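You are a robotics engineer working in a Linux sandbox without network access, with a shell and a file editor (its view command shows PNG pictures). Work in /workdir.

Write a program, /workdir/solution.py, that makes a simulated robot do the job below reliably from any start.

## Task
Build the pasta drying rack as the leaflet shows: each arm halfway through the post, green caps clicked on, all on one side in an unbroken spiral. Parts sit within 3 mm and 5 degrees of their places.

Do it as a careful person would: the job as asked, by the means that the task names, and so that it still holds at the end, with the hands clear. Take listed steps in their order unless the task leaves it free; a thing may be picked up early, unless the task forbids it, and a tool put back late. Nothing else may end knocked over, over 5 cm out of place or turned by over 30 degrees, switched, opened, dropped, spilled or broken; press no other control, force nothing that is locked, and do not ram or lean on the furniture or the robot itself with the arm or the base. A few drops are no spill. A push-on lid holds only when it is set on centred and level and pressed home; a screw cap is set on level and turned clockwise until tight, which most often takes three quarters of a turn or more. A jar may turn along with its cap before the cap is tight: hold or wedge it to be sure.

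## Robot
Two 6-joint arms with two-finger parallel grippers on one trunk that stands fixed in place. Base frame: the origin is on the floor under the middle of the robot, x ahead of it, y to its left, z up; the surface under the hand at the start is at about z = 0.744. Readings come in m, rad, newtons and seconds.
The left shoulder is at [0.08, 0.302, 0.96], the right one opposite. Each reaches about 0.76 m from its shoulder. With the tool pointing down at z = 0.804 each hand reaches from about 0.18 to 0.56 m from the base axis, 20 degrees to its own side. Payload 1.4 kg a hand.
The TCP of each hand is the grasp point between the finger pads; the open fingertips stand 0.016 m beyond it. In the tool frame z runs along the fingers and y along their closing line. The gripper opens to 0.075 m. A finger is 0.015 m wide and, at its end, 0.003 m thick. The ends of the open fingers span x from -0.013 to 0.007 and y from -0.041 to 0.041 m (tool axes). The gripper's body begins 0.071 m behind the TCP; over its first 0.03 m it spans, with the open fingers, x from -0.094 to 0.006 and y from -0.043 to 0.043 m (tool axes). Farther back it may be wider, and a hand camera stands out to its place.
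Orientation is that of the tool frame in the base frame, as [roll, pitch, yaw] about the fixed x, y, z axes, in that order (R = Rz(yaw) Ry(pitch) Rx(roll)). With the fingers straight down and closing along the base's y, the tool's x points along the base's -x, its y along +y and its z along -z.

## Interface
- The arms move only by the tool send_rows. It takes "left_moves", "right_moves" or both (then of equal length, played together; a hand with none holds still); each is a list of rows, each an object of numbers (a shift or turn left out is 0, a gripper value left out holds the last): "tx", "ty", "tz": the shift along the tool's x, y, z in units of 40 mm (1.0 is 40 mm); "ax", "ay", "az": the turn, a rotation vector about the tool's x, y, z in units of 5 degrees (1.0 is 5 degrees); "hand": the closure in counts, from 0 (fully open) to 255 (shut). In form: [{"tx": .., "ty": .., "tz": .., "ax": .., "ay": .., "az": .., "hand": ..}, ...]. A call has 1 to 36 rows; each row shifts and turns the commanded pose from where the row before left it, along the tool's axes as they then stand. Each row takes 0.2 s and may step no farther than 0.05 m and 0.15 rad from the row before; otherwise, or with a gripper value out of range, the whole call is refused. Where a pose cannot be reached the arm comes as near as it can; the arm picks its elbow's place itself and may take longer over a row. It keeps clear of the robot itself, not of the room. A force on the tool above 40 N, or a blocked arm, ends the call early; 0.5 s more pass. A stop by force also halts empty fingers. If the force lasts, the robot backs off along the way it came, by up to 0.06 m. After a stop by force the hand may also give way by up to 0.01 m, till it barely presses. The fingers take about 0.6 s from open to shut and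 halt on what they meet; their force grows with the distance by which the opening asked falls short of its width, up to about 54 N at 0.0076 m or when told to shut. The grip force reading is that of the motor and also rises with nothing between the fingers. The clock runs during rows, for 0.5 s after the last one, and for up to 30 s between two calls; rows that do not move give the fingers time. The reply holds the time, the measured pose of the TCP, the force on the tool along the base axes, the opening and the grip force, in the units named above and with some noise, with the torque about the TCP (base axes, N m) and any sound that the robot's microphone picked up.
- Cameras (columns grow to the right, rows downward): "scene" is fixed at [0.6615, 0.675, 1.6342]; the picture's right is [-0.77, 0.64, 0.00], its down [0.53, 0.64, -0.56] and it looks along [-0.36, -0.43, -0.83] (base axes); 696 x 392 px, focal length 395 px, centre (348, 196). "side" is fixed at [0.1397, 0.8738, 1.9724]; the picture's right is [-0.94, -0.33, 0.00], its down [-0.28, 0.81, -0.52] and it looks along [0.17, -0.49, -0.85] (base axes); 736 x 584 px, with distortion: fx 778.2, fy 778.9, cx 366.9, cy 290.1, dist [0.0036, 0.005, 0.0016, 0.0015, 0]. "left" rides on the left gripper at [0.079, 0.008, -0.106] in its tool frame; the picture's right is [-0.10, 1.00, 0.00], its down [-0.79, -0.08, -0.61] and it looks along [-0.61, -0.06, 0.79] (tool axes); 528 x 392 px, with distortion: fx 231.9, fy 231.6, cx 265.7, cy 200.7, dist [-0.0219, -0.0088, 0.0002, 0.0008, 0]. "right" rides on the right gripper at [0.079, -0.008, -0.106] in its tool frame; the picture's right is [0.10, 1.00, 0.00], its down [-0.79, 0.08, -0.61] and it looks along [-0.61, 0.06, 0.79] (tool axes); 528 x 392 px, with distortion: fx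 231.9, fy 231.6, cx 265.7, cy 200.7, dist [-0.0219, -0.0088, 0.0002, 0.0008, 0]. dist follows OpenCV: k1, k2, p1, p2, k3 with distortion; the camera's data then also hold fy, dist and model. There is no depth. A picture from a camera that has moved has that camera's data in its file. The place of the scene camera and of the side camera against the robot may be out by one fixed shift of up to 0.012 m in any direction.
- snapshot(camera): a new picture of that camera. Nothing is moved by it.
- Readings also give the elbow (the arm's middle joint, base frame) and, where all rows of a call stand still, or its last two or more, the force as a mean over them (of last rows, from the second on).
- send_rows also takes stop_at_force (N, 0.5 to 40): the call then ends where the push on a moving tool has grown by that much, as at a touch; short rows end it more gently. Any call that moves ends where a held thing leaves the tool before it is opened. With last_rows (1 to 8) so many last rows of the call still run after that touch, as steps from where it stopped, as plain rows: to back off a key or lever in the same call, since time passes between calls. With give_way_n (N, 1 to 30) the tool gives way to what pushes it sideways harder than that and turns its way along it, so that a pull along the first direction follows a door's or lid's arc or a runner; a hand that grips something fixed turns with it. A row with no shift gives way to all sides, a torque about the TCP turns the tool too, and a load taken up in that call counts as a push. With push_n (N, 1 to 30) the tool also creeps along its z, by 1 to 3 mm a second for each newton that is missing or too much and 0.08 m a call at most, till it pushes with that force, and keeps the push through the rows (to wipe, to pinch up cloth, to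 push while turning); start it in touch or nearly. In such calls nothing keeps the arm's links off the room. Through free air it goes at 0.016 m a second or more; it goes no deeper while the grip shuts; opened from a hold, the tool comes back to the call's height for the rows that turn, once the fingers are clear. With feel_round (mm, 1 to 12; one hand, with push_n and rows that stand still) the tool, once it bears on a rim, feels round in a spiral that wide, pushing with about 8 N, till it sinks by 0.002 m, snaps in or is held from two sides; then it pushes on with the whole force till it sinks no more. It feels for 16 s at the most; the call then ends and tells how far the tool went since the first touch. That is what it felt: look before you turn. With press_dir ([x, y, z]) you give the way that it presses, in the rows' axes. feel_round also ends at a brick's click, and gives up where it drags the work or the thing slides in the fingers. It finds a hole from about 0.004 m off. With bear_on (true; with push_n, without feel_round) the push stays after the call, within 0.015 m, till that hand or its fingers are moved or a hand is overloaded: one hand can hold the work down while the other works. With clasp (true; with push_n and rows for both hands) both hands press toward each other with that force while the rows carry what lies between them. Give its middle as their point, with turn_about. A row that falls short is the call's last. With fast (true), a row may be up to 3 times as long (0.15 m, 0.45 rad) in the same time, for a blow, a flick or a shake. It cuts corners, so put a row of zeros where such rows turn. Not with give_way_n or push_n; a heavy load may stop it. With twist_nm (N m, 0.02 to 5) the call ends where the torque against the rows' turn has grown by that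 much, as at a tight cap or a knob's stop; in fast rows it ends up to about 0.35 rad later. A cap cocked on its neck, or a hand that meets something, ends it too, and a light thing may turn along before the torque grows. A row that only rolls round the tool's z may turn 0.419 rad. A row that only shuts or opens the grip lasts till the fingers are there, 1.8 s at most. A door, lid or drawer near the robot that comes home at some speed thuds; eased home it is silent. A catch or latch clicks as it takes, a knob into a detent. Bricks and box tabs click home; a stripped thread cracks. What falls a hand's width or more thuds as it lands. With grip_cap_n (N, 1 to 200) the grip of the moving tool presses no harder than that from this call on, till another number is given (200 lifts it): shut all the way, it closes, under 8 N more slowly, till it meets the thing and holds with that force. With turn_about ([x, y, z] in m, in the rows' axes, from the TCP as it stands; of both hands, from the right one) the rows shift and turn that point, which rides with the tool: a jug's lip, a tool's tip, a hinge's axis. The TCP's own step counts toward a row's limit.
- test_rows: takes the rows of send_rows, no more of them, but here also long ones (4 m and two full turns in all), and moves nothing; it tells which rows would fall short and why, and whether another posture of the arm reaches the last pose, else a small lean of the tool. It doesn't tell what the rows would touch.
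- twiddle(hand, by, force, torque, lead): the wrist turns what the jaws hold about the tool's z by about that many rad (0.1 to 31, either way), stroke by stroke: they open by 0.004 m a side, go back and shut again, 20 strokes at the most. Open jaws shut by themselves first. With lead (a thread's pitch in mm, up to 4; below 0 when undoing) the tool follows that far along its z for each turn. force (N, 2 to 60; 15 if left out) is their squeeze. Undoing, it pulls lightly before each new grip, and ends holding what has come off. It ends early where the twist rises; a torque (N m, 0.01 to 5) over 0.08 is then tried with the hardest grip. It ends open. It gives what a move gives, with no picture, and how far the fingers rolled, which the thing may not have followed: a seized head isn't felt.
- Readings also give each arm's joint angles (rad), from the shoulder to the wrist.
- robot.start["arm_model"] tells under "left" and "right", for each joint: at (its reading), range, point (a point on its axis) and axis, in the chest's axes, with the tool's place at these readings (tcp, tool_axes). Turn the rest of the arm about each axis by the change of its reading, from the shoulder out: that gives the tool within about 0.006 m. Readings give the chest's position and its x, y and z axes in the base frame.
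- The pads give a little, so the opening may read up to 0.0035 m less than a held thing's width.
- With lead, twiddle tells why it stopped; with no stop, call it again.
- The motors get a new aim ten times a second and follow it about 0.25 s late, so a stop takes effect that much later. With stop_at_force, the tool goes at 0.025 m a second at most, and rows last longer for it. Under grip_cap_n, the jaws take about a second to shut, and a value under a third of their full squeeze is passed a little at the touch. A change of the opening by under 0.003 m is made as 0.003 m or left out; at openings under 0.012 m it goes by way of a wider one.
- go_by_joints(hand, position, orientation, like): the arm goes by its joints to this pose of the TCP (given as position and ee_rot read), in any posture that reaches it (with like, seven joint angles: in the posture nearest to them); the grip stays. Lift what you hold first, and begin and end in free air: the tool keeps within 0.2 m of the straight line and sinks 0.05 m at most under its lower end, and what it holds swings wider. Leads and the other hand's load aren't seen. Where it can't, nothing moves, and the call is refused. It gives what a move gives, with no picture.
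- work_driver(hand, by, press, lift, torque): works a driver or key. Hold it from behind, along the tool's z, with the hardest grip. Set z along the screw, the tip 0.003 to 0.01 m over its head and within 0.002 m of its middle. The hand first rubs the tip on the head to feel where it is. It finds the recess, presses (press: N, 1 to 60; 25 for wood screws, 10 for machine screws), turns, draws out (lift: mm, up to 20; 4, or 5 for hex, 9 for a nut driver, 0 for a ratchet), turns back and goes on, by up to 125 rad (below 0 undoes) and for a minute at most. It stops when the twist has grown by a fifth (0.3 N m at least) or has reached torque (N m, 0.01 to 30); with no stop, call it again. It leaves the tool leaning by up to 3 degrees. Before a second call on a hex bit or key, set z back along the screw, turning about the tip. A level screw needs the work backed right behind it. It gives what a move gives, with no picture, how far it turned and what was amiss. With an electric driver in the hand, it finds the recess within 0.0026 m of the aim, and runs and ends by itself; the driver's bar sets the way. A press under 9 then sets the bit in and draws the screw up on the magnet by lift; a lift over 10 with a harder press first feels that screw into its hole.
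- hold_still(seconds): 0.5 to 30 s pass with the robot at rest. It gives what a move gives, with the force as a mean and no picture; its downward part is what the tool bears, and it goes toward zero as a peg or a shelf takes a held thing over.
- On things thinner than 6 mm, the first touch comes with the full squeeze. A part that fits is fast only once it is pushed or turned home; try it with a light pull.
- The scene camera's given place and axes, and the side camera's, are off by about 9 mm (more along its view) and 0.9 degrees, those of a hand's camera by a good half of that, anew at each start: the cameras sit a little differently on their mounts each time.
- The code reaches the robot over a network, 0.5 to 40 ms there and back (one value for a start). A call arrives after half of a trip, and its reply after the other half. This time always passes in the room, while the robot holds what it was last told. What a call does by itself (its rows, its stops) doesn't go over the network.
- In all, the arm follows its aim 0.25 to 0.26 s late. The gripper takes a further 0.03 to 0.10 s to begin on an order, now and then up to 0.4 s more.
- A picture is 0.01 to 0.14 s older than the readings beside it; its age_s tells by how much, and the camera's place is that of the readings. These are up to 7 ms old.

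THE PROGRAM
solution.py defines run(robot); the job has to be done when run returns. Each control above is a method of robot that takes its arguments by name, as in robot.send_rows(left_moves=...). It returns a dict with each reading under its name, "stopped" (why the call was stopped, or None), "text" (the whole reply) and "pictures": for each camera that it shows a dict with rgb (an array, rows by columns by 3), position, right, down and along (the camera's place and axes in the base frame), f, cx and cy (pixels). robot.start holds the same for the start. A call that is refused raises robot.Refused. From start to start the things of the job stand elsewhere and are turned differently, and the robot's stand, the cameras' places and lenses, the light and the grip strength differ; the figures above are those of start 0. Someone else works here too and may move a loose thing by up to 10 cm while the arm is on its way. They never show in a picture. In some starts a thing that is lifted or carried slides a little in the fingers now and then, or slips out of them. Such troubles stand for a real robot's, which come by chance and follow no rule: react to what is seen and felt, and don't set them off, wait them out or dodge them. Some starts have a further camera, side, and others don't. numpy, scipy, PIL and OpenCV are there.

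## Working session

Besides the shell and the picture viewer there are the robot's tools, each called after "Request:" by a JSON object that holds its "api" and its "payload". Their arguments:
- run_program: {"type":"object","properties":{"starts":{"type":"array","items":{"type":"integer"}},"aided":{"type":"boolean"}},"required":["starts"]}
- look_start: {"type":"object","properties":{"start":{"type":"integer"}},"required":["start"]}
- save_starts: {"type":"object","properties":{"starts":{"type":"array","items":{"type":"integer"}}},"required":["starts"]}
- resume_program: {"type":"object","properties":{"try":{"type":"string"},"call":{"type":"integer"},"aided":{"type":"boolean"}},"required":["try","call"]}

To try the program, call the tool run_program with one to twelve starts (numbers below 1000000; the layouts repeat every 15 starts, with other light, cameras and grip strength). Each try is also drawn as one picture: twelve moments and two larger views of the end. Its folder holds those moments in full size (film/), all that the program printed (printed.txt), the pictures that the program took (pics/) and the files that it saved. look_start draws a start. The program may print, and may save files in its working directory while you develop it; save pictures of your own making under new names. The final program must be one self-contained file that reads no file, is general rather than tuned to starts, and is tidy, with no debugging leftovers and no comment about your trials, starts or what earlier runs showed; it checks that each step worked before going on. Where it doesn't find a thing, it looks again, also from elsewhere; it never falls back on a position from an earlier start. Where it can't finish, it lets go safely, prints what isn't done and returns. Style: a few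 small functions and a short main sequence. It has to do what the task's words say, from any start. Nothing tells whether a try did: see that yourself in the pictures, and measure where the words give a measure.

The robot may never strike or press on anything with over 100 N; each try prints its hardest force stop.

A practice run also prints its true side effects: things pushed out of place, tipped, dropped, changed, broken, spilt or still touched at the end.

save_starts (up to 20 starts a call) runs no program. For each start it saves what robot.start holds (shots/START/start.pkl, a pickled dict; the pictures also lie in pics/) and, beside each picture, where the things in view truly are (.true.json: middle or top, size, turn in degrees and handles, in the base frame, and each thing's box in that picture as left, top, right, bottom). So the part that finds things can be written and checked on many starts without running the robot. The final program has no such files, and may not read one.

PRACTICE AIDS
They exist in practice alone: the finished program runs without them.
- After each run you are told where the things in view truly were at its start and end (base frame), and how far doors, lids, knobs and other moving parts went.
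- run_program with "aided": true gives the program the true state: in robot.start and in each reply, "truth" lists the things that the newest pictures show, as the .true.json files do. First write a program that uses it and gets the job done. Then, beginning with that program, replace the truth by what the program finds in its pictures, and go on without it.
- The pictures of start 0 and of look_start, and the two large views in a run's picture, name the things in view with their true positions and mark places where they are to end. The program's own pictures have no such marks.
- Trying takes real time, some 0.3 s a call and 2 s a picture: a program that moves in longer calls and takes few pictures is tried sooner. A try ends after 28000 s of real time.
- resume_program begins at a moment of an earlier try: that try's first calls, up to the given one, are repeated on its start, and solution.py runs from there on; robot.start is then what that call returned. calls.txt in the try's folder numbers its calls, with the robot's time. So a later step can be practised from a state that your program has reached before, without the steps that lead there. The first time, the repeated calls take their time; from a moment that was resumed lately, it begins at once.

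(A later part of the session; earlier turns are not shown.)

```bash
cd /workdir && cat src/c_*.py src/d_*.py
```

```text
# ---------------------------------------------------------------- pictures

GAMMA = 1.5
OPPONENT = np.array([[0.3, 0.6, 0.1], [0.7, 0, -0.7], [-0.7, 1.4, -0.7]]).T
DIRECTIONS = 12


def sample(image, pixels):
    return cv2.remap(image, pixels.astype(np.float32), None, cv2.INTER_LINEAR, borderMode=cv2.BORDER_REPLICATE)


def hues(rgb):
    """Brightness, red against blue, and green against both."""
    r, g, b = np.moveaxis(rgb, 2, 0)
    level = (r + g + b) / 3 + 10
    return level, (r - b) / level, (g - (r + b) / 2) / level


def colour_cast(data):
    """How much too warm a camera's colours are, going by the blue of the table."""
    warmth = hues(cv2.blur(np.asarray(data["rgb"], np.float32), (7, 7)))[1]
    return float(np.clip(np.percentile(warmth, 3) + 0.31, -0.15, 0.1))


class Picture:
    """One camera picture, with its lens and the colour maps that the search for edges uses."""

    def __init__(self, camera, data, cast=0.0):
        self.camera = camera + " camera"
        axes = Rotation.from_matrix(np.array([data["right"], data["down"], data["along"]]).T)
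        self.given_pose = pose(data["position"], axes.as_rotvec())
        self.focal = np.array([data["f"], data.get("fy", data["f"])])
        self.centre = np.array([data["cx"], data["cy"]]) - 0.5
        self.distortion = data.get("dist", np.zeros(5))
        self.rgb = np.asarray(data["rgb"], np.float32)
        self.size = np.array(self.rgb.shape[1::-1])
        self.light = cv2.GaussianBlur((self.rgb / 255) ** GAMMA, (0, 0), 0.7)
        level, warmth, green = hues(cv2.GaussianBlur(self.rgb, (0, 0), 0.8))
        self.material = np.dstack([(warmth - cast - 0.06) / 0.18, (green - 0.045) / 0.1, (140 - level) / 50,
                                   np.minimum(cast - warmth - 0.09, 0.16 - green) / 0.1]).clip(0, 1)

    def project(self, points):
        """Pixels of points given in the camera's axes; those outside its cone land far away."""
        k1, k2, p1, p2, k3 = self.distortion
        x, y = points[:, :2].T / np.maximum(points[:, 2], 1e-4)
        r2 = x * x + y * y
        gain = 1 + r2 * (k1 + r2 * (k2 + r2 * k3))
        lens = np.c_[x * gain + 2 * p1 * x * y + p2 * (r2 + 2 * x * x),
                     y * gain + p1 * (r2 + 2 * y * y) + 2 * p2 * x * y]
        return np.where((r2 < 2.9)[:, None], lens * self.focal + self.centre, -1e3)

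    def holds(self, pixels, border=4):
        return ((pixels > border) & (pixels < self.size - 1 - border)).all(1)

    def edge_distance(self):
        """Quarter pixels to the nearest edge, and to the nearest change of material, by material and direction."""
        colours = cv2.GaussianBlur(self.rgb, (0, 0), 0.9) @ OPPONENT
        dx, dy = (cv2.Sobel(colours, -1, i, 1 - i).astype(np.int16) for i in (1, 0))
        rows, columns = np.nonzero(cv2.Canny(dx, dy, 20, 36, L2gradient=True)[3:-3, 3:-3]) + np.array(3)
        slopes = np.dstack([dx[rows, columns], dy[rows, columns]]).astype(float)
        normals = unit(slopes[np.arange(len(rows)), norm(slopes, axis=2).argmax(1)])
        normals, rows, columns = np.vstack([normals, -normals]), np.tile(rows, 2), np.tile(columns, 2)
        right, down = np.rint(2.2 * normals.T).astype(int)
        inner, outer = self.material[rows - down, columns - right], self.material[rows + down, columns + right]
        maps = np.ones((2, BLUE, DIRECTIONS, *self.size[::-1]), np.uint8)
        for direction in range(DIRECTIONS):
            facing = np.abs(wrap(heading(normals.T) - direction * 2 * np.pi / DIRECTIONS)) < 27 * DEG
            for change, material in np.ndindex(2, BLUE):
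                chosen = facing & (inner[:, material] - change * outer[:, material] > 0.4)
                plane = maps[change, material, direction]
                plane[rows[chosen], columns[chosen]] = 0
                plane[:] = np.minimum(cv2.distanceTransform(plane, cv2.DIST_L2, 3), 63) * 4
        return maps

    def edge_profiles(self, outline, steps):
        """The picture's slope at these steps across each outline point, and how like the thing's border it is."""
        along = outline.normals[:, None, ::-1] * [1.2, -1.2]

        def across(image, shift):
            at = outline.pixels[:, None] + outline.normals[:, None] * (steps + shift)[:, None]
            return sum(sample(image, at + side * along) for side in (-1, 0, 1)) / 3

        outer, inner = across(self.light, 0.75), across(self.light, -0.75)
        slope = norm((outer - inner) @ OPPONENT, axis=2)
        contrast = 255 * norm((outer ** (1 / GAMMA) - inner ** (1 / GAMMA)) @ OPPONENT, axis=2)
        peak = slope >= cv2.dilate(slope, np.ones((1, 5)))
        peak[:, [0, -1]] = False
        inside, outside = (across(self.material, shift)[np.arange(len(slope)), :, outline.materials]
                           for shift in (-2, 2))
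        return slope, peak * inside * (1 - 0.3 * outside) * np.clip((contrast - 3.5) / (contrast + 6), 0, 1)


# ---------------------------------------------------------------- where everything is

def spread(shift, turn):
    """Six standard deviations from a shift in mm and a turn in degrees (one or three of each)."""
    return np.r_[np.ones(3) * shift * MM, np.ones(3) * turn * DEG]


def twists(T):
    """The 6 x 6 matrix that carries (shift, turn) from the axes of T to those of its parent."""
    R, M = T[:3, :3], np.zeros((6, 6))
    x, y, z = T[:3, 3]
    M[:3, :3] = M[3:, 3:] = R
    M[:3, 3:] = np.array([[0, -z, y], [z, 0, -x], [-y, x, 0]]) @ R
    return M


class Frame:
    def __init__(self, index):
        self.slot = slice(6 * index, 6 * index + 6)
        self.parent = self.shape = self.seat = None
        self.reading = self.local = np.eye(4)


class World:
    """A tree of frames (joints, cameras, parts) whose errors one Kalman filter estimates together."""

    SIZE = 6 * 46

    def __init__(self):
        self.frames, self.known = {}, {}
        self.error, self.covariance = np.zeros(self.SIZE), np.zeros((self.SIZE, self.SIZE))

    def copy(self):
        other = World()
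        other.frames = {name: copy.copy(frame) for name, frame in self.frames.items()}
        other.covariance = self.covariance.copy()
        return other

    def become(self, other):
        self.frames, self.covariance, self.known = other.frames, other.covariance, {}

    def put(self, name, parent, local, doubt=np.zeros(6), shape=None):
        """Creates a frame, or places it anew and forgets what was known of it."""
        frame = self.frames.setdefault(name, Frame(len(self.frames)))
        frame.parent, frame.local, frame.shape, frame.seat = parent, local, shape or frame.shape, None
        self.covariance[frame.slot] = self.covariance[:, frame.slot] = 0
        self.loosen(name, doubt)

    def loosen(self, name, doubt, about=None):
        """Allows for an unknown motion of a frame, along and round the axes of the pose about."""
        slot = self.frames[name].slot
        motion = np.diag(doubt) if about is None else twists(inv(self[name]) @ about) * doubt
        self.covariance[slot, slot] += motion @ motion.T
        self.known = {}

    def attach(self, name, parent):
        """Lets a frame ride on another parent from now on, keeping what is known of its pose."""
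        frame, (T, moves), (carrier, carrier_moves) = self.frames[name], self.locate(name), self.locate(parent)
        change = np.eye(self.SIZE)
        change[frame.slot] = twists(inv(T)) @ (moves - carrier_moves)
        self.covariance = change @ self.covariance @ change.T
        frame.parent, frame.local, self.known = parent, inv(carrier) @ T, {}

    def seat(self, name, parent, local, play):
        """Takes in that a part has come to rest on another, within some play of this pose."""
        self.attach(name, parent)
        self.frames[name].seat = parent, local, play
        self.constrain(name, parent, self[parent] @ local, 1.5 * play, self[parent] @ local)

    def unsettle(self, names, amount):
        """Allows for these things, and what they rest on, having moved by about so many mm."""
        for name in sorted({carrier for name in names for carrier in self.carriers(name)}):
            parent, seat = self.frames[name].parent, self.frames[name].seat
            if parent in HANDS:
                self.loosen(name, amount * spread((1, 0.1, 1), (0.1, 0.8, 0.1)), about=self[parent] @ pose(PINCH))
            elif seat:
                self.loosen(name, np.minimum(amount * spread(1, 0.4), seat[2]))
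                self.seat(name, *seat)
            else:
                self.loosen(name, amount * spread((1, 1, 0), 0.4 * Z), about=pose(self[name][:3, 3]))

    def carriers(self, name):
        """A thing and those that it rests on, down to the table or a hand."""
        return [] if name in (*HANDS, "table") else [name] + self.carriers(self.frames[name].parent)

    def on(self, parent):
        return [name for name in self.parts() if self.frames[name].parent == parent]

    def read(self, name, reading):
        self.frames[name].reading, self.known = reading, {}

    def locate(self, name):
        """A frame's pose, and its twist for a change of each number of the state."""
        if name is None:
            return np.eye(4), np.zeros((6, self.SIZE))
        if name not in self.known:
            frame = self.frames[name]
            T, moves = self.locate(frame.parent)
            T, moves = T @ frame.reading @ frame.local @ pose(*self.error[frame.slot].reshape(2, 3)), moves.copy()
            moves[:, frame.slot] = twists(T)
            self.known[name] = T, moves
        return self.known[name]

    def __getitem__(self, name):
        return self.locate(name)[0]

    def rides_on(self, name, carrier):
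        return name == carrier or name is not None and self.rides_on(self.frames[name].parent, carrier)

    def bodies(self, carrier=None):
        return {name: (frame.shape, self[name]) for name, frame in self.frames.items()
                if frame.shape and self.rides_on(name, carrier)}

    def parts(self, carrier=None):
        return [name for name, (shape, _) in self.bodies(carrier).items() if shape.material in (WOOD, GREEN)]

    def assume(self, error):
        self.error, self.known = error, {}

    def solve(self, jacobian, misfit):
        """State error and covariance after measurements that are scaled to unit noise."""
        used = np.flatnonzero(np.abs(jacobian).sum(0) * self.covariance.diagonal() > 0)
        J, P = jacobian[:, used], self.covariance[:, used]
        gain = P @ inv(np.eye(len(used)) + J.T @ J @ P[used])
        return gain @ (J.T @ misfit), self.covariance - gain @ (J.T @ J) @ P.T

    def commit(self, error, covariance):
        for frame in self.frames.values():
            frame.local = frame.local @ pose(*error[frame.slot].reshape(2, 3))
        self.covariance = (covariance + covariance.T) / 2
        self.assume(np.zeros(self.SIZE))

    def constrain(self, name, other, wanted, doubt, about):
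        """Takes in that a frame has the wanted pose against another, within doubt along the axes of about."""
        (T, moves), other_moves = self.locate(name), self.locate(other)[1]
        jacobian = twists(inv(about)) @ (moves - other_moves)
        self.commit(*self.solve(jacobian / doubt[:, None], offset(about, wanted @ inv(T) @ about) / doubt))

    def hidden(self, eye, points, shapes=None):
        """Which of the points something (of one of these shapes) covers, seen from eye."""
        covered, rays = np.zeros(len(points), bool), unit(points - eye)
        for shape, T in self.bodies().values():
            if shapes and shape not in shapes:
                continue
            towards = apply(T, shape.centre) - eye
            near = ~covered & (towards @ towards - np.maximum(rays @ towards, 0) ** 2 < shape.radius**2)
            if near.any():
                local = apply(inv(T), np.vstack([eye, points[near]]))
                covered[near] = np.any([s.hides(local[0], local[1:]) for s in shape.solids], axis=0)
        return covered


# ---------------------------------------------------------------- fitting outlines to pictures

class Outline:
    """The visible outline of some things in a picture, and how it moves with the world's state."""

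    def __init__(self, world, picture, names):
        camera, camera_moves = world.locate(picture.camera)
        eye, to_camera = camera[:3, 3], inv(camera)
        edges = [self.edges_in_view(world.frames[name].shape, world[name], picture, camera) for name in names]
        owners = np.repeat(np.arange(len(names)), [len(e) for e in edges])
        points, first, second = np.vstack(edges).transpose(1, 0, 2)
        facing = np.sum(first * (eye - points), axis=1, keepdims=True) > 0
        front, back = np.where(facing, first, second), np.where(facing, second, first)
        along = np.cross(front, back)
        out = unit(np.cross(along, points - eye))
        out *= np.sign(np.sum(out * np.cross(along, front), axis=1, keepdims=True))
        pixels = picture.project(apply(to_camera, points))
        slope = np.stack([picture.project(apply(to_camera, points + 1e-5 * axis)) - pixels
                          for axis in (X, Y, Z)], axis=2) / 1e-5
        normals = unit(np.einsum("nij,nj->ni", slope, along)[:, ::-1] * [1, -1])
        scale = np.einsum("ni,nij,nj->n", normals, slope, out)[:, None]
        lifted = points + (unit(eye - points) + front) * 0.0003
        beside = 2 * out / np.maximum(np.abs(scale), 1)
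        beside += front * np.maximum(-np.sum(beside * front, axis=1, keepdims=True), 0)
        seen = ~world.hidden(eye, np.vstack([lifted, lifted + beside])).reshape(2, -1).any(0)
        self.owners, self.pixels, self.normals = owners[seen], pixels[seen], (normals * np.sign(scale))[seen]
        self.materials = np.array([world.frames[name].shape.material for name in names])[self.owners]
        beyond = eye + 2 * unit(lifted + beside - eye)[seen]
        self.faint = (self.materials == WOOD) & world.hidden(eye, beyond, (POST, ARM))
        slope = np.dstack([slope, np.cross(points[:, None], slope)])[seen]
        self.motion = np.vstack([slope[self.owners == i] @ (world.locate(name)[1] - camera_moves)
                                 for i, name in enumerate(names)])
        self.points, self.out, self.scale = points[seen], out[seen], np.abs(scale[seen, 0])  # DEV

    @staticmethod
    def edges_in_view(shape, T, picture, camera):
        edges = shape.outline(apply(inv(T), camera[:3, 3])) @ T[:3, :3].T
        edges[:, 0] += T[:3, 3]
        pixels = picture.project(apply(inv(camera), edges[:, 0]))
        keep = np.unique(np.round(pixels / 4) @ [1, 1000], return_index=True)[1]
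        return edges[keep[picture.holds(pixels[keep])]]


def search(world, picture, outline, breadth):
    """Moves the estimate to where the outline lies best on edges, by narrowing random trials."""
    random, weights = np.random.default_rng(0), np.bincount(outline.owners)[outline.owners] ** -0.5
    rows = random.choice(len(weights), min(len(weights), 250), replace=False, p=weights / weights.sum())
    motion = outline.motion[rows].reshape(-1, world.SIZE)
    used = np.flatnonzero(np.abs(motion).sum(0) * world.covariance.diagonal() > 0)
    values, vectors = np.linalg.eigh(world.covariance[np.ix_(used, used)])
    root = world.covariance[:, used] @ vectors[:, values > 1e-12] / np.sqrt(values[values > 1e-12])
    values, modes = np.linalg.eigh((motion @ root).T @ (motion @ root) / len(rows))
    reach = np.percentile(norm(motion @ root, axis=1), 90) * breadth
    if reach < 0.7 or values.max() <= 0.04:
        return
    basis, sizes = root @ modes[:, values > 0.04], np.sqrt(values[values > 0.04])
    effect = (motion @ basis).T
    here = np.linalg.lstsq(effect.T, motion @ world.error, rcond=None)[0]
    directions = np.rint(heading(outline.normals[rows].T) * DIRECTIONS / 2 / np.pi).astype(int) % DIRECTIONS
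    trials = random.normal(size=(2000, len(sizes))) * breadth
    for blur in np.geomspace(max(reach / 2.5, 1.6), 1.1, 8):
        pixels = outline.pixels[rows] + (trials @ effect).reshape(len(trials), -1, 2)
        x, y = np.clip(np.rint(pixels), 0, picture.size - 1).astype(int).transpose(2, 0, 1)
        nearness = np.exp(-0.5 * (np.arange(256) / 4 / blur) ** 2)
        edge, border = nearness[picture.edge_distance[:, outline.materials[rows], directions, y, x]].mean(2)
        best = trials[np.argsort(0.002 * np.sum((trials + here) ** 2, axis=1) - 0.6 * edge - 0.4 * border)[:25]]
        step = np.minimum(1.2 * blur / sizes / np.sqrt(len(sizes)), 0.6)
        trials = np.vstack([best, np.repeat(best, 16, axis=0) + random.normal(size=(400, len(sizes))) * step])
    world.assume(world.error + basis @ best[0])


def refine(world, picture, outline):
    """One Gauss-Newton step toward the nearest edges; gives the covariance and each point's miss."""
    steps = np.arange(-4, 4.1, 0.5)
    slope, strength = picture.edge_profiles(outline, steps)
    rows, best = np.arange(len(strength)), np.argmax(strength * np.exp(-steps**2 / 12), axis=1)
    before, at, after = (slope[rows, np.clip(best + i, 0, len(steps) - 1)] for i in (-1, 0, 1))
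    miss = steps[best] + 0.25 * (after - before) / np.maximum(2 * at - before - after, 1e-4)
    miss = np.where(strength[rows, best] > 0.06, miss, 9)
    jacobian = np.einsum("ni,nij->nj", outline.normals, outline.motion)
    misfit = miss + jacobian @ world.error
    shared_bias = np.c_[0.3 * (outline.owners[:, None] == np.unique(outline.owners)), 0.15 * outline.normals]
    for tolerance in (4.0, 2.5, 1.8):
        weight = np.clip(1 - (miss / tolerance) ** 2, 0, 1) * strength[rows, best] / 0.7
        ways, sizes, _ = np.linalg.svd(shared_bias * weight[:, None], full_matrices=False)
        system = np.c_[jacobian, misfit] * weight[:, None]
        system -= ways * (1 - 1 / np.hypot(1, sizes)) @ (ways.T @ system)
        error, covariance = world.solve(system[:, :-1], system[:, -1])
        miss = misfit - jacobian @ error
    world.assume(error)
    return covariance, miss


def fit(world, picture, names, needed=0.5, breadths=(1.2, 0.25)):
    """Fits things to a picture. Gives, for those in view, the share of the outline that lies on edges.

    Only things that reach the needed share change the estimate."""
    trial = world.copy()
    for breadth in (*breadths, None, None):
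        outline = Outline(trial, picture, names)
        if len(outline.pixels) < 6:
            return {}
        if breadth:
            search(trial, picture, outline, breadth)
        else:
            covariance, miss = refine(trial, picture, outline)
    hits = np.abs(miss) < 1.2
    weights, points = np.where(outline.faint & ~hits, 0.25, 1), {name: outline.owners == i for i, name in enumerate(names)}
    shares = {name: np.average(hits[own], weights=weights[own]) for name, own in points.items() if own.sum() >= 6}
    good = [name for name in shares if shares[name] >= needed]
    TRACE(trial, picture, names, outline, miss, shares)  # DEV
    if len(good) == len(shares) > 0:
        world.commit(trial.error, covariance)
    elif sum(points[name].sum() for name in good) > 0.35 * len(miss):
        shares.update(fit(world, picture, good, needed, breadths))
    else:
        shares = {name: min(share, 0.9 * needed) for name, share in shares.items()}
    return shares
def TRACE(*args): pass  # DEV
# ---------------------------------------------------------------- the robot's true shape

JOINT_DOUBT = np.array([0.3, 0.8, 0.3, 2.2, 2.2, 2.2])
SAG = np.array([0, 0.9, 0.55, 3.0, 6.7, 0]) * DEG
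STICTION = np.array([0.12, 0.3, 0.28, 0.2, 0.2, 0.18]) * DEG
STIFFNESS = np.array([80, 80, 80, 10, 10, 10])
BACKLASH = 0.12 * DEG
TOUCHING = np.zeros(3), np.zeros(3)


def tool_reading(reply, hand):
    return pose(reply[hand + "_position"], Rotation.from_euler("xyz", reply[hand + "_ee_rot"]).as_rotvec())


def torques(poses, point, force):
    """The joint torques from a force (base axes) at a point (tool axes), given the poses of links and tool."""
    links = np.array(poses[:6])
    moments = np.cross(apply(poses[6], point) - links[:, :3, 3], force)
    return np.einsum("ni,nij,nj->n", moments, links[:, :3, :3], JOINT_AXIS)


def sag(q):
    """How far each joint bends under the hand's weight."""
    return SAG * torques(link_poses(pose(), q), [-0.044, 0, -0.09], -Z)


class Limb:
    """One robot arm in the world: its motors' angles, bent by sag, backlash and the estimated errors."""

    def __init__(self, world, hand, reading, camera_pose):
        self.world, self.hand, self.aim, self.aim_known = world, hand, reading, False
        self.q, self.slack, self.width = joints(FOOT[hand], reading), 0.0, 0.075
        self.wanted, self.lead, self.trim = self.q, np.zeros(6), np.zeros(6)
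        self.push, self.refuge, self.shut = TOUCHING, None, False
        self.mount = inv(reading) @ camera_pose
        self.links = [f"{hand} link {i}" for i in range(6)]
        world.put(hand + " foot", None, FOOT[hand], spread((8, 8, 5), (0.4, 1.4, 0.3)))
        for i, parent in enumerate([hand + " foot"] + self.links[:-1]):
            world.put(self.links[i], parent, pose(), spread(0, JOINT_AXIS[i] * JOINT_DOUBT[i]), LINKS[i])
        world.put(hand, self.links[-1], TCP, shape=PALM)
        world.put(hand + " camera", hand, self.mount, spread((4, 4, 8), 0.4), CAMERA)
        for side, shape in FINGERS.items():
            world.put(f"{hand} finger {side}", hand, pose(), shape=shape)
        self.follow(reading)
        world.constrain(hand, None, reading, spread(6, 5), reading)

    def follow(self, reading):
        """Takes in a new reading of the tool's pose; the farther the arm went, the less its fine error holds."""
        q = joints(FOOT[self.hand], reading)
        self.slack = np.clip(self.slack - 0.5 * (q[0] - self.q[0]), -BACKLASH, BACKLASH)
        for name, at, axis, angle in zip(self.links, JOINT_AT, JOINT_AXIS, q + sag(q) + self.slack * np.eye(6)[0]):
            self.world.read(name, pose(at, axis * angle))
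        open_fingers(self.world, self.hand, self.width)
        moved = min(np.abs(q - self.q).max() / (8 * DEG), 1)
        if moved == 1:
            self.world.put(self.hand, self.links[-1], TCP)
        self.world.loosen(self.hand, spread(0.3, 0.08) * np.sqrt(moved))
        self.world.loosen(self.hand, spread(0, 0.06 * Z) * moved**0.25, about=FOOT[self.hand])
        self.q = q

    def offsets(self):
        return np.array([cv2.Rodrigues(self.world.frames[name].local[:3, :3])[0][:, 0] @ axis
                         for name, axis in zip(self.links, JOINT_AXIS)])

    def angles(self, T):
        """The motors' angles that truly bring the tool to this pose."""
        q = joints(self.world[self.hand + " foot"], T @ inv(self.world.frames[self.hand].local) @ TCP)
        return q - self.offsets() - sag(q)

    def poses(self, q):
        """The true poses of links and tool at these angles of the motors."""
        return link_poses(self.world[self.hand + " foot"], q + self.offsets() + sag(q))

    def nearest(self, T):
        """Angles within the joints' range that bring the tool to a pose, or nearly."""
        q = self.angles(T)
        if leeway(q) > 0:
            return q
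        best = least_squares(lambda q: offset(T, self.poses(q)[-1]) / spread(12, 6),
                             np.clip(q, JOINT_MIN + 0.01, JOINT_MAX - 0.01), bounds=(JOINT_MIN, JOINT_MAX), max_nfev=30)
        if norm(best.fun) > 1:
            raise Setback(f"the {self.hand} arm cannot reach that far")
        return best.x

    def strain(self, q, point, force):
        """How far the soft joints must aim beyond q to bear the load and exert a force at a point (tool axes)."""
        poses, to_tool = self.poses(q), inv(self.world[self.hand])
        loads = [(apply(to_tool @ T, shape.centre), shape.weight * Z)
                 for shape, T in self.world.bodies(self.hand).values() if shape.weight]
        return sum(torques(poses, *load) for load in [*loads, (point, poses[-1][:3, :3] @ force)]) / STIFFNESS

    def aims(self, path, push=None):
        """Where the motors must aim to pass these angles in spite of friction, load and drift.

        A push is a point and a force, which then ride with the tool."""
        to_tool, aims = inv(self.world[self.hand]), []
        point, force = push or TOUCHING
        point, force = apply(to_tool, point) if force.any() else self.push[0], to_tool[:3, :3] @ force
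        ramp = int(norm(force - self.push[1]) / 3) + 1
        for i in range(max(len(path), ramp)):
            before, self.wanted = self.wanted if i else self.q, path[min(i, len(path) - 1)]
            self.lead = np.clip(self.lead + self.wanted - before, -STICTION, STICTION)
            pushed = force + (self.push[1] - force) * max(0, 1 - (i + 1) / ramp)
            aims.append(self.wanted + self.lead + self.trim + self.strain(self.wanted, point, pushed))
        self.push = point, force
        return np.clip(aims, JOINT_MIN - 0.02, JOINT_MAX + 0.02)

    def line(self, poses):
        """Joint angles along straight lines from where the tool is through these poses."""
        poses = [self.world[self.hand], *poses]
        path = np.array([self.nearest(between(A, B, share))
                         for A, B in zip(poses, poses[1:]) for share in np.linspace(0, 1, 12)])
        return path + self.q - path[0]

    def learn_drift(self):
        self.trim = np.clip(self.trim + 0.5 * np.clip(self.wanted - self.q, -0.6 * DEG, 0.6 * DEG), -DEG, DEG)


def open_fingers(world, hand, width):
    for side in FINGERS:
        world.read(f"{hand} finger {side}", pose(side * width / 2 * Y))
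```

```bash
cd /workdir && cat src/e_*.py src/f_*.py src/g_*.py
```

```text
# ---------------------------------------------------------------- finding things on the table

CELL = 0.005
GRID = np.dstack(np.meshgrid(np.arange(0, 1, CELL), np.arange(-0.8, 0.85, CELL), indexing="ij"))
NOWHERE = pose([-50, 0, 0])


def distance_to(mask):
    return cv2.distanceTransform(np.uint8(~mask), cv2.DIST_L2, 5) * CELL


def grown(mask, metres):
    return distance_to(mask) <= metres


def cells(points):
    index = np.rint((points[..., :2] - GRID[0, 0]) / CELL).astype(int)
    return tuple(np.clip(index, 0, np.array(GRID.shape[:2]) - 1).T)


def footprint(bodies, corner=GRID[0, 0], size=GRID.shape[:2]):
    """The cells that these bodies cover, seen from above."""
    mask = np.zeros(size, np.uint8)
    for shape, T in bodies:
        for solid in shape.solids:
            points = (apply(T, solid.corners)[:, :2] - corner)[:, ::-1] / CELL
            cv2.fillConvexPoly(mask, cv2.convexHull(np.int32(np.rint(points * 8))), 1, shift=3)
    return mask > 0


def hull(mask):
    return cv2.fillConvexPoly(np.uint8(mask), cv2.convexHull(cv2.findNonZero(np.uint8(mask))), 1) > 0 if mask.any() else mask


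def from_above(world, picture, height):
    """The picture's materials laid onto a level plane over the table, and the cells that it shows."""
    points = np.c_[GRID.reshape(-1, 2), np.full(GRID.size // 2, world["table"][2, 3] + height)]
    camera = world[picture.camera]
    pixels = picture.project(apply(inv(camera), points))
    seen = picture.holds(pixels) & (unit(camera[:3, 3] - points)[:, 2] > 0.5)
    seen[seen] = ~world.hidden(camera[:3, 3], points[seen])
    seen = seen.reshape(GRID.shape[:2])
    return sample(picture.material, pixels.reshape(GRID.shape)) * seen[..., None], seen


def likely_spots(view, bodies, material, turns):
    """The places where the footprint of these bodies shows in its material, with bare table round it."""
    materials, seen = view
    materials = materials * grown(hull(~grown(materials[..., BLUE] < 0.7, 0.011)), 0.03)[..., None]
    half = int(max(norm(apply(T, shape.points)[:, :2], axis=1).max() for shape, T in bodies) / CELL) + 9
    scores = []
    for turn in turns:
        inner = footprint([(shape, pose(turn=turn * Z) @ T) for shape, T in bodies], -half * CELL, (2 * half + 1,) * 2)
        band = grown(inner, 0.036) & ~grown(inner, 0.016)
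        filled, bare = (cv2.filter2D(materials[..., kind] + np.float32(unseen) * ~seen, -1, mask / mask.sum(),
                                     borderType=cv2.BORDER_CONSTANT)
                        for kind, unseen, mask in ((material, 0.3, inner), (BLUE, 0.4, band)))
        scores.append((filled + 0.6 * bare) * (filled > 0.6) * (bare > 0.3))
    turn, score, spots = np.argmax(scores, axis=0), np.max(scores, axis=0), []
    while score.max() > 0 and len(spots) < 2:
        cell = np.unravel_index(score.argmax(), score.shape)
        spots.append(pose([*GRID[cell], 0], turns[turn[cell]] * Z))
        score[norm(GRID - GRID[cell], axis=2) < 0.04] = 0
    return spots


def find(world, picture, name, stances, turns):
    """Looks all over a picture for a thing that rests on the table in one of these stances."""
    cleared = world.copy()
    cleared.put(name, "table", NOWHERE @ stances[0])
    bodies, parts = [(shape, inv(cleared["table"] @ NOWHERE) @ T) for shape, T in cleared.bodies(name).values()], world.parts(name)
    view = from_above(cleared, picture, np.mean([apply(T, shape.centre)[2] for shape, T in bodies]))
    best, best_share, taken = None, 0.7, footprint(cleared.bodies("table").values())
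    for spot, stance in itertools.product(likely_spots(view, bodies, world.frames[parts[0]].shape.material, turns), stances):
        trial = cleared.copy()
        trial.put(name, "table", spot @ stance)
        trial.loosen(name, spread((12, 12, 0), 4 * Z), about=spot)
        shares = fit(trial, picture, parts)
        share = np.mean([shares.get(part, 0) * min(1, 1.25 * in_view(trial, picture, part)) for part in parts])
        LOG('   find', name, spot[:2, 3], round(share, 2))  # DEV
        if share > best_share and taken[footprint(trial.bodies(name).values())].mean() < 0.25:
            best, best_share = trial, share
    if best:
        settled = world.copy()
        settled.put(name, "table", best.frames[name].local)
        settled.loosen(name, spread((100, 100, 0), 30 * Z * (len(turns) > 1)), about=pose(best[name][:3, 3]))
        as_seen = settled[picture.camera] @ inv(best[picture.camera]) @ best[name]
        settled.constrain(name, picture.camera, as_seen, spread(8, 4), as_seen)
        if max(fit(settled, picture, parts, breadths=(0.5, 0.2)).values(), default=0) > 0.6:
            world.become(settled)
            return True
    return False


def in_view(world, picture, name):
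    """The share of a thing's outline that lies in the picture and is not covered by other things."""
    camera, others = world[picture.camera], world.copy()
    others.put(name, None, NOWHERE)
    points = apply(world[name], world.frames[name].shape.outline(apply(inv(world[name]), camera[:3, 3]))[::4, 0])
    return np.mean(picture.holds(picture.project(apply(inv(camera), points))) & ~others.hidden(camera[:3, 3], points))


class Terrain:
    """Where the table is bare, and how high unknown things may stand where it is not."""

    def __init__(self):
        self.bare = np.zeros(GRID.shape[:2], bool)
        self.inland = self.height = np.zeros(GRID.shape[:2])

    def add(self, world, picture):
        blue = from_above(world, picture, 0)[0][..., BLUE] > 0.5
        self.bare |= grown(~grown(~blue, 0.006), 0.006)
        self.bare |= grown(footprint(world.bodies("table").values()), 0.015)
        _, patches, stats, _ = cv2.connectedComponentsWithStats(np.uint8(self.bare))
        table = hull(patches == 1 + stats[1:, cv2.CC_STAT_AREA].argmax())
        self.inland = distance_to(~table)
        depth = distance_to(self.bare | ~np.maximum.accumulate(table, axis=0))
        self.height = cv2.dilate(np.clip(3 * (depth - 0.011), 0, 0.27), np.ones((7, 7)))
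# ---------------------------------------------------------------- keeping clear

LEVERS = np.array([0.55, 0.55, 0.45, 0.3, 0.25, 0.2])
ROOMY = 0.04


def leeway(q):
    """The angle that the tightest joint has left; it counts for less where it hardly moves the tool."""
    left = np.minimum(q - JOINT_MIN, JOINT_MAX - q)
    left[2] *= min(1, 0.25 + 0.6 * abs(q[2] - JOINT_MIN[2]))
    left[[3, 5]] *= min(1, 2.5 * np.cos(q[4]) ** 2 + 0.3)
    return left.min()


def span(a, b):
    """Roughly how far hand and load travel between two sets of joint angles."""
    return norm((a - b) * LEVERS, axis=-1)


class Group:
    """Bodies that are tested for their distance from others together."""

    def __init__(self, bodies):
        self.bodies = [(shape, inv(T), apply(T, shape.centre)) for shape, T in bodies]
        self.points = [apply(T, shape.points) for shape, T in bodies]
        self.centres = np.array([centre for _, _, centre in self.bodies]).reshape(-1, 3)
        self.radii = np.array([shape.radius for shape, _ in bodies])

    def gap(self, other, limit):
        near = norm(self.centres[:, None] - other.centres, axis=2) < self.radii[:, None] + other.radii + limit
        for first, second, pairs in ((self, other, near), (other, self, near.T)):
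            for i in np.flatnonzero(pairs.any(1)):
                shape, to_body, _ = first.bodies[i]
                points = apply(to_body, np.vstack(list(itertools.compress(second.points, pairs[i]))))
                limit = min(solid.distance(points, limit) for solid in shape.solids)
        return limit


class Space:
    """The room that one arm has, with what it holds, among everything else."""

    def __init__(self, limb, terrain, width=None, without=(), world=None, reserved=()):
        world = (world or limb.world).copy()
        open_fingers(world, limb.hand, limb.width if width is None else width)
        bodies = {name: body for name, body in world.bodies().items() if name not in without}
        riders = [name for name in bodies if world.rides_on(name, limb.hand)]
        own, scene = world.bodies(limb.hand + " foot"), list(world.bodies("table")) + world.parts()
        self.limb, self.ground = limb, terrain.height + world["table"][2, 3]
        self.riders = [(bodies[name][0], inv(world[limb.hand]) @ bodies[name][1]) for name in riders]
        self.things = Group([body for name, body in bodies.items() if name in scene and name not in own])
        self.robot = Group([body for name, body in bodies.items() if name not in scene and name not in own] + list(reserved))

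    def swept(self, *poses):
        """The bodies of hand and forearm at these tool poses."""
        chains = [self.limb.poses(self.limb.angles(T)) for T in poses]
        return [body for *links, tool in chains
                for body in [(shape, tool @ T) for shape, T in self.riders] + list(zip(LINKS, links))[2:4]]

    def clearance(self, q):
        """The least distance between the arm at these joint angles and anything else."""
        if leeway(q) < 0:
            return leeway(q) - ROOMY
        *links, tool = self.limb.poses(q)
        hand, links = [(shape, tool @ T) for shape, T in self.riders], list(zip(LINKS, links))
        arm = Group(hand + links[2:4])
        points = np.vstack(arm.points)
        gap = arm.gap(self.things, (points[:, 2] - self.ground[cells(points)]).min(initial=ROOMY))
        gap = arm.gap(self.robot, gap + 0.015) - 0.015
        return Group(hand).gap(Group(links[:2]), gap + 0.015) - 0.015

    def merit(self, *poses):
        """How well the arm can take these tool poses; above 0 if it can without touching anything."""
        angles = [self.limb.angles(T) for T in poses]
        slack = 0.15 * min(map(leeway, angles))
        return slack - ROOMY if slack < 0 else min(slack, *map(self.clearance, angles))

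    def route(self, goal):
        """Joint angles to pass on a clear way to the goal, found by growing trees from both ends."""
        ends = np.array([self.limb.q, goal])
        least = np.array([self.clearance(q) for q in ends]) - 0.002
        if least[1] < -0.002:
            raise NoWay(f"the {self.limb.hand} arm has no room where it is to go")

        def reach(a, b):
            share, last = 0.0, a
            while True:
                q = a + (b - a) * share
                gap = self.clearance(q)
                if gap < min(0.02, *(least + 0.06 * span(q, ends))):
                    return last
                if share == 1:
                    return b
                share, last = min(1, share + max(0.8 * gap, 0.006) / max(span(a, b), 1e-6)), q

        trees, random = [[[ends[0]]], [[ends[1]]]], np.random.default_rng(0)
        for tree, end in zip(trees, ends):
            T = self.limb.poses(end)[-1]
            tree += [[end, reach(end, self.limb.angles(out))] for out in (backed(T), raised(T), raised(backed(T)))]
        for turn in range(600):
            target = ends[1] if turn == 0 else np.clip(random.normal(ends[turn % 2], 0.5), JOINT_MIN, JOINT_MAX)
            for tree in trees[::-1 if turn % 2 else 1]:
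                branch = min(tree, key=lambda path: span(path[-1], target))
                target = reach(branch[-1], target)
                tree.append(branch + [target])
            if trees[0][-1][-1] is trees[1][-1][-1]:
                return shortened(trees[0][-1] + trees[1][-1][::-1], reach)
        raise Setback(f"the {self.limb.hand} arm finds no clear way")


def shortened(path, reach):
    """Cuts the corners of a path wherever the way is clear."""
    for _ in range(2):
        rest = [a + (b - a) * share for a, b in zip(path, path[1:]) for share in (0.33, 0.67, 1) if span(a, b) > 0]
        path = path[:1]
        while rest:
            far = next(i for i in reversed(range(len(rest))) if i == 0 or reach(path[-1], rest[i]) is rest[i])
            path, rest = path + [rest[far]], rest[far + 1:]
        path.reverse()
    return path
# ---------------------------------------------------------------- moving and looking

ARMS, CAPS = [f"arm {k}" for k in range(6)], [f"cap {k}" for k in range(6)]
LYING = pose(turn=np.pi / 2 * Y)
PLAY_ON_REST = spread((0.3, 0.5, 2.5), (0.3, 0.1, 0.1))
EMPTY = 0.006


def rows_between(A, B):
    """The fewest rows that lead from one tool pose to another."""
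    count = int((norm(offset(A, B).reshape(2, 3), axis=1) / [0.049, 0.148]).max()) + 1
    stations = [between(A, B, share) for share in np.linspace(0, 1, count + 1)]
    steps = [offset(A, B) / np.repeat([0.04, 5 * DEG], 3) for A, B in zip(stations, stations[1:])]
    return [dict(zip(("tx", "ty", "tz", "ax", "ay", "az"), step.tolist())) for step in steps]


def paced(hand, path, speed):
    """Joint angles, one set for each row, along a finely divided path; it starts and ends gently."""
    tools = [link_poses(FOOT[hand], q)[-1] for q in path]
    steps = np.array([norm(offset(A, B).reshape(2, 3), axis=1) for A, B in zip(tools, tools[1:])])
    done = np.r_[0, np.cumsum((steps / [0.2 * speed, 0.62 * speed]).max(1) + 1e-6)]
    index = np.arange(1, int(done[-1] + min(done[-1], 2)) + 2)
    share = np.cumsum(np.minimum(np.minimum(index, index[::-1]), 3))
    return np.array([np.interp(done[-1] * share / share[-1], done, angles) for angles in np.transpose(path)]).T


class Rig:
    """The robot, together with what it knows of itself and of the things on the table."""

    def __init__(self, robot):
        self.robot, self.reply, self.world, self.terrain = robot, robot.start, World(), Terrain()
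        self.casts, self.limbs, self.threaded, self.spot, self.clicked = {}, {}, {}, None, False
        for camera, data in robot.start["pictures"].items():
            self.casts[camera], given = colour_cast(data), Picture(camera, data).given_pose
            if camera in HANDS:
                self.limbs[camera] = Limb(self.world, camera, tool_reading(robot.start, camera), given)
            else:
                self.world.put(camera + " camera", None, given, spread(10, 0.7))
        self.world.put("trunk", None, pose(), shape=TRUNK)
        self.world.put("table", None, pose(0.742 * Z), spread(8 * Z, 0))
        for name, shape in {"base": BASE, "post": POST, "post rest": POST_REST, "arm rest": ARM_REST,
                            **dict.fromkeys(CAPS, CAP)}.items():
            self.world.put(name, "table", NOWHERE, shape=shape)
        for i, name in enumerate(ARMS):
            place = pose(np.array([0, 45 * (2.5 - i), 20]) * MM) @ LYING
            self.world.put(name, "arm rest", place, PLAY_ON_REST, ARM)
            self.world.seat(name, "arm rest", place, PLAY_ON_REST)

    def held(self, hand):
        return next(iter(self.world.on(hand)), None)

    def take_in(self, reply):
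        self.reply = reply
        self.clicked |= "snap" in reply["text"] or "click" in reply["text"]
        for hand, limb in self.limbs.items():
            limb.width = reply[hand + "_grip_width"]
            limb.follow(tool_reading(reply, hand))

    def reset_aim(self, hand):
        """Rows count from the motors' last aim; where that is in doubt, it is set to where the arm is."""
        limb = self.limbs[hand]
        limb.aim, limb.aim_known, limb.push = tool_reading(self.reply, hand), True, TOUCHING
        with contextlib.suppress(self.robot.Refused):
            self.take_in(self.robot.go_by_joints(hand=hand, position=list(self.reply[hand + "_position"]),
                                                 orientation=list(self.reply[hand + "_ee_rot"])))

    def send(self, rows):
        """Plays the rows of one hand or both."""
        self.take_in(self.robot.send_rows(**{hand + "_moves": rows[hand] for hand in rows}))
        for hand in rows:
            self.limbs[hand].aim_known &= not self.reply["stopped"] and "out of reach" not in self.reply["text"]
        for hand, limb in self.limbs.items():
            if self.held(hand) and limb.width < EMPTY:
                raise Setback(f"{self.held(hand)} slipped out of the {hand} hand")
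        if self.reply["stopped"]:
            raise Setback("an arm was stopped on its way")

    def drive(self, aims):
        """Sends the motors of one arm or both through these sets of angles."""
        rows = {}
        for hand, angles in aims.items():
            tools = [self.limbs[hand].aim] + [link_poses(FOOT[hand], q)[-1] for q in angles]
            rows[hand], self.limbs[hand].aim = sum(map(rows_between, tools, tools[1:]), []), tools[-1]
        count = max(map(len, rows.values()))
        for first in range(0, count, 36):
            self.send({hand: (rows[hand] + [{}] * count)[first:min(first + 36, count)] for hand in rows})

    def follow(self, paths, pushes):
        """Drives along paths of joint angles; a hand with a push bears on something."""
        for hand in paths:
            if not self.limbs[hand].aim_known:
                self.reset_aim(hand)
        self.drive({hand: self.limbs[hand].aims(path, pushes.get(hand)) for hand, path in paths.items()})
        for hand in paths:
            limb = self.limbs[hand]
            if span(limb.q, limb.wanted) > (0.07 if pushes.get(hand) else 0.025):
                limb.aim_known = False
                raise Setback(f"the {hand} arm did not get where it was sent")
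            if not pushes.get(hand):
                limb.learn_drift()

    def space(self, hand, **options):
        return Space(self.limbs[hand], self.terrain, **options)

    def travel(self, hand, T):
        """Brings the tool to a pose by a way that keeps clear of everything."""
        limb = self.limbs[hand]
        route, limb.refuge = self.space(hand).route(limb.angles(T)), None
        limb.aim_known &= span(limb.q, limb.wanted) < 0.01
        if span(route[0], route[-1]) > 0.008:
            rows = [paced(hand, np.linspace(a, b, 20), 0.21) for a, b in zip(route, route[1:])]
            self.follow({hand: np.vstack(rows)}, {})
        limb.refuge = T

    def glide(self, hand, *poses, speed=0.08, push=None):
        """Moves the tool through these poses on straight lines."""
        self.follow({hand: paced(hand, self.limbs[hand].line(poses), speed)}, {hand: push})

    def settle(self, hand, T, place, tolerance):
        """Nudges the tool toward T until it is off, at the given place and along its axes, by less than tolerance."""
        for attempt in range(10):
            miss = offset(place, self.world[hand] @ inv(T) @ place)[:3] / MM
            LOG('   settle', hand, miss)  # DEV
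            if norm(miss / tolerance) < 1 + attempt / 8:
                break
            self.glide(hand, T)

    def grip(self, hand, width):
        """Opens or shuts the fingers; gives the opening that they come to."""
        closure = {"hand": float(np.clip(255 * (1 - width / 0.075), 0, 255))}
        self.limbs[hand].shut = width == 0
        self.send({hand: [closure, closure]})
        return self.limbs[hand].width

    def picture(self, camera):
        picture = Picture(camera, self.robot.snapshot(camera=camera)["pictures"][camera], self.casts[camera])
        if camera in HANDS:
            self.limbs[camera].follow(picture.given_pose @ inv(self.limbs[camera].mount))
        return picture

    def check(self, camera, names, moved=1.0, if_in_view=False):
        """Fits all parts to a new picture. The named ones, which may have moved by so many mm, must show."""
        world, picture, sought = self.world, self.picture(camera), self.world.parts()
        if if_in_view:
            names = [name for name in names if len(Outline(world, picture, [name]).pixels) >= 10]
        for amount in (moved, moved + 4, moved + 12):
            world.unsettle(names, amount)
            shares = fit(world, picture, sought)
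            names = [name for name in names if shares.get(name, 0) < 0.5]
            if not names:
                return
            sought = sorted({part for name in names for part in world.parts(world.carriers(name)[-1])})
        raise Setback(" and ".join(names) + " did not show where expected")

    def look_from(self, hand, name, points, distances=(0.18, 0.23, 0.3), pitches=(0, 20, 40, 58, 74), earlier=(), reserved=()):
        """Takes a hand's camera where it sees these points of a rod, across the rod and the earlier views."""
        points, axis = apply(self.world[name], points), self.world[name][:3, 2]
        limb, space, target = self.limbs[hand], self.space(hand, reserved=reserved), points.mean(0)
        others = self.world.copy()
        others.put(hand + " foot", None, NOWHERE)
        for part in others.parts(name):
            others.frames[part].shape = None
        views = []
        for distance, yaw, pitch, aside in itertools.product(distances, range(-140, 141, 20), pitches, (-25, 0, 25)):
            gaze = tool_pose(target, yaw * DEG, pitch * DEG) @ pose(-distance * Z)
            T = gaze @ pose(turn=aside * DEG * X) @ pose(turn=16 * DEG * Y) @ pose(-limb.mount[:3, 3])
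            q = limb.angles(T)
            if leeway(q) > 0.08:
                rays = np.array([gaze[:3, 3], *earlier]) - target
                knowledge = sum((np.eye(3) - np.outer(unit(ray), unit(ray))) / (ray @ ray) for ray in rays)
                doubt = np.sqrt(np.trace(inv(knowledge + 1e3 * np.outer(axis, axis) + 8 * np.eye(3))))
                views.append((doubt + 0.05 * span(q, limb.q) + 0.0004 * abs(aside) + 0.05 * (gaze[:3, 2] @ axis) ** 2, T))
        for _, T in sorted(views, key=lambda view: view[0]):
            others.put(hand, None, T)
            camera = others[hand + " camera"]
            x, y, z = apply(inv(camera), points).T
            framed = (np.abs(x) < 0.95 * z) & (np.abs(y) < 0.72 * z)
            if framed.all() and not others.hidden(camera[:3, 3], points).any() and space.merit(T) > 0.012:
                self.travel(hand, T)
                break
        else: LOG('  best', 'NO VIEW ' + name, (0, 0))  # DEV
        return self.world[hand + " camera"][:3, 3]
```

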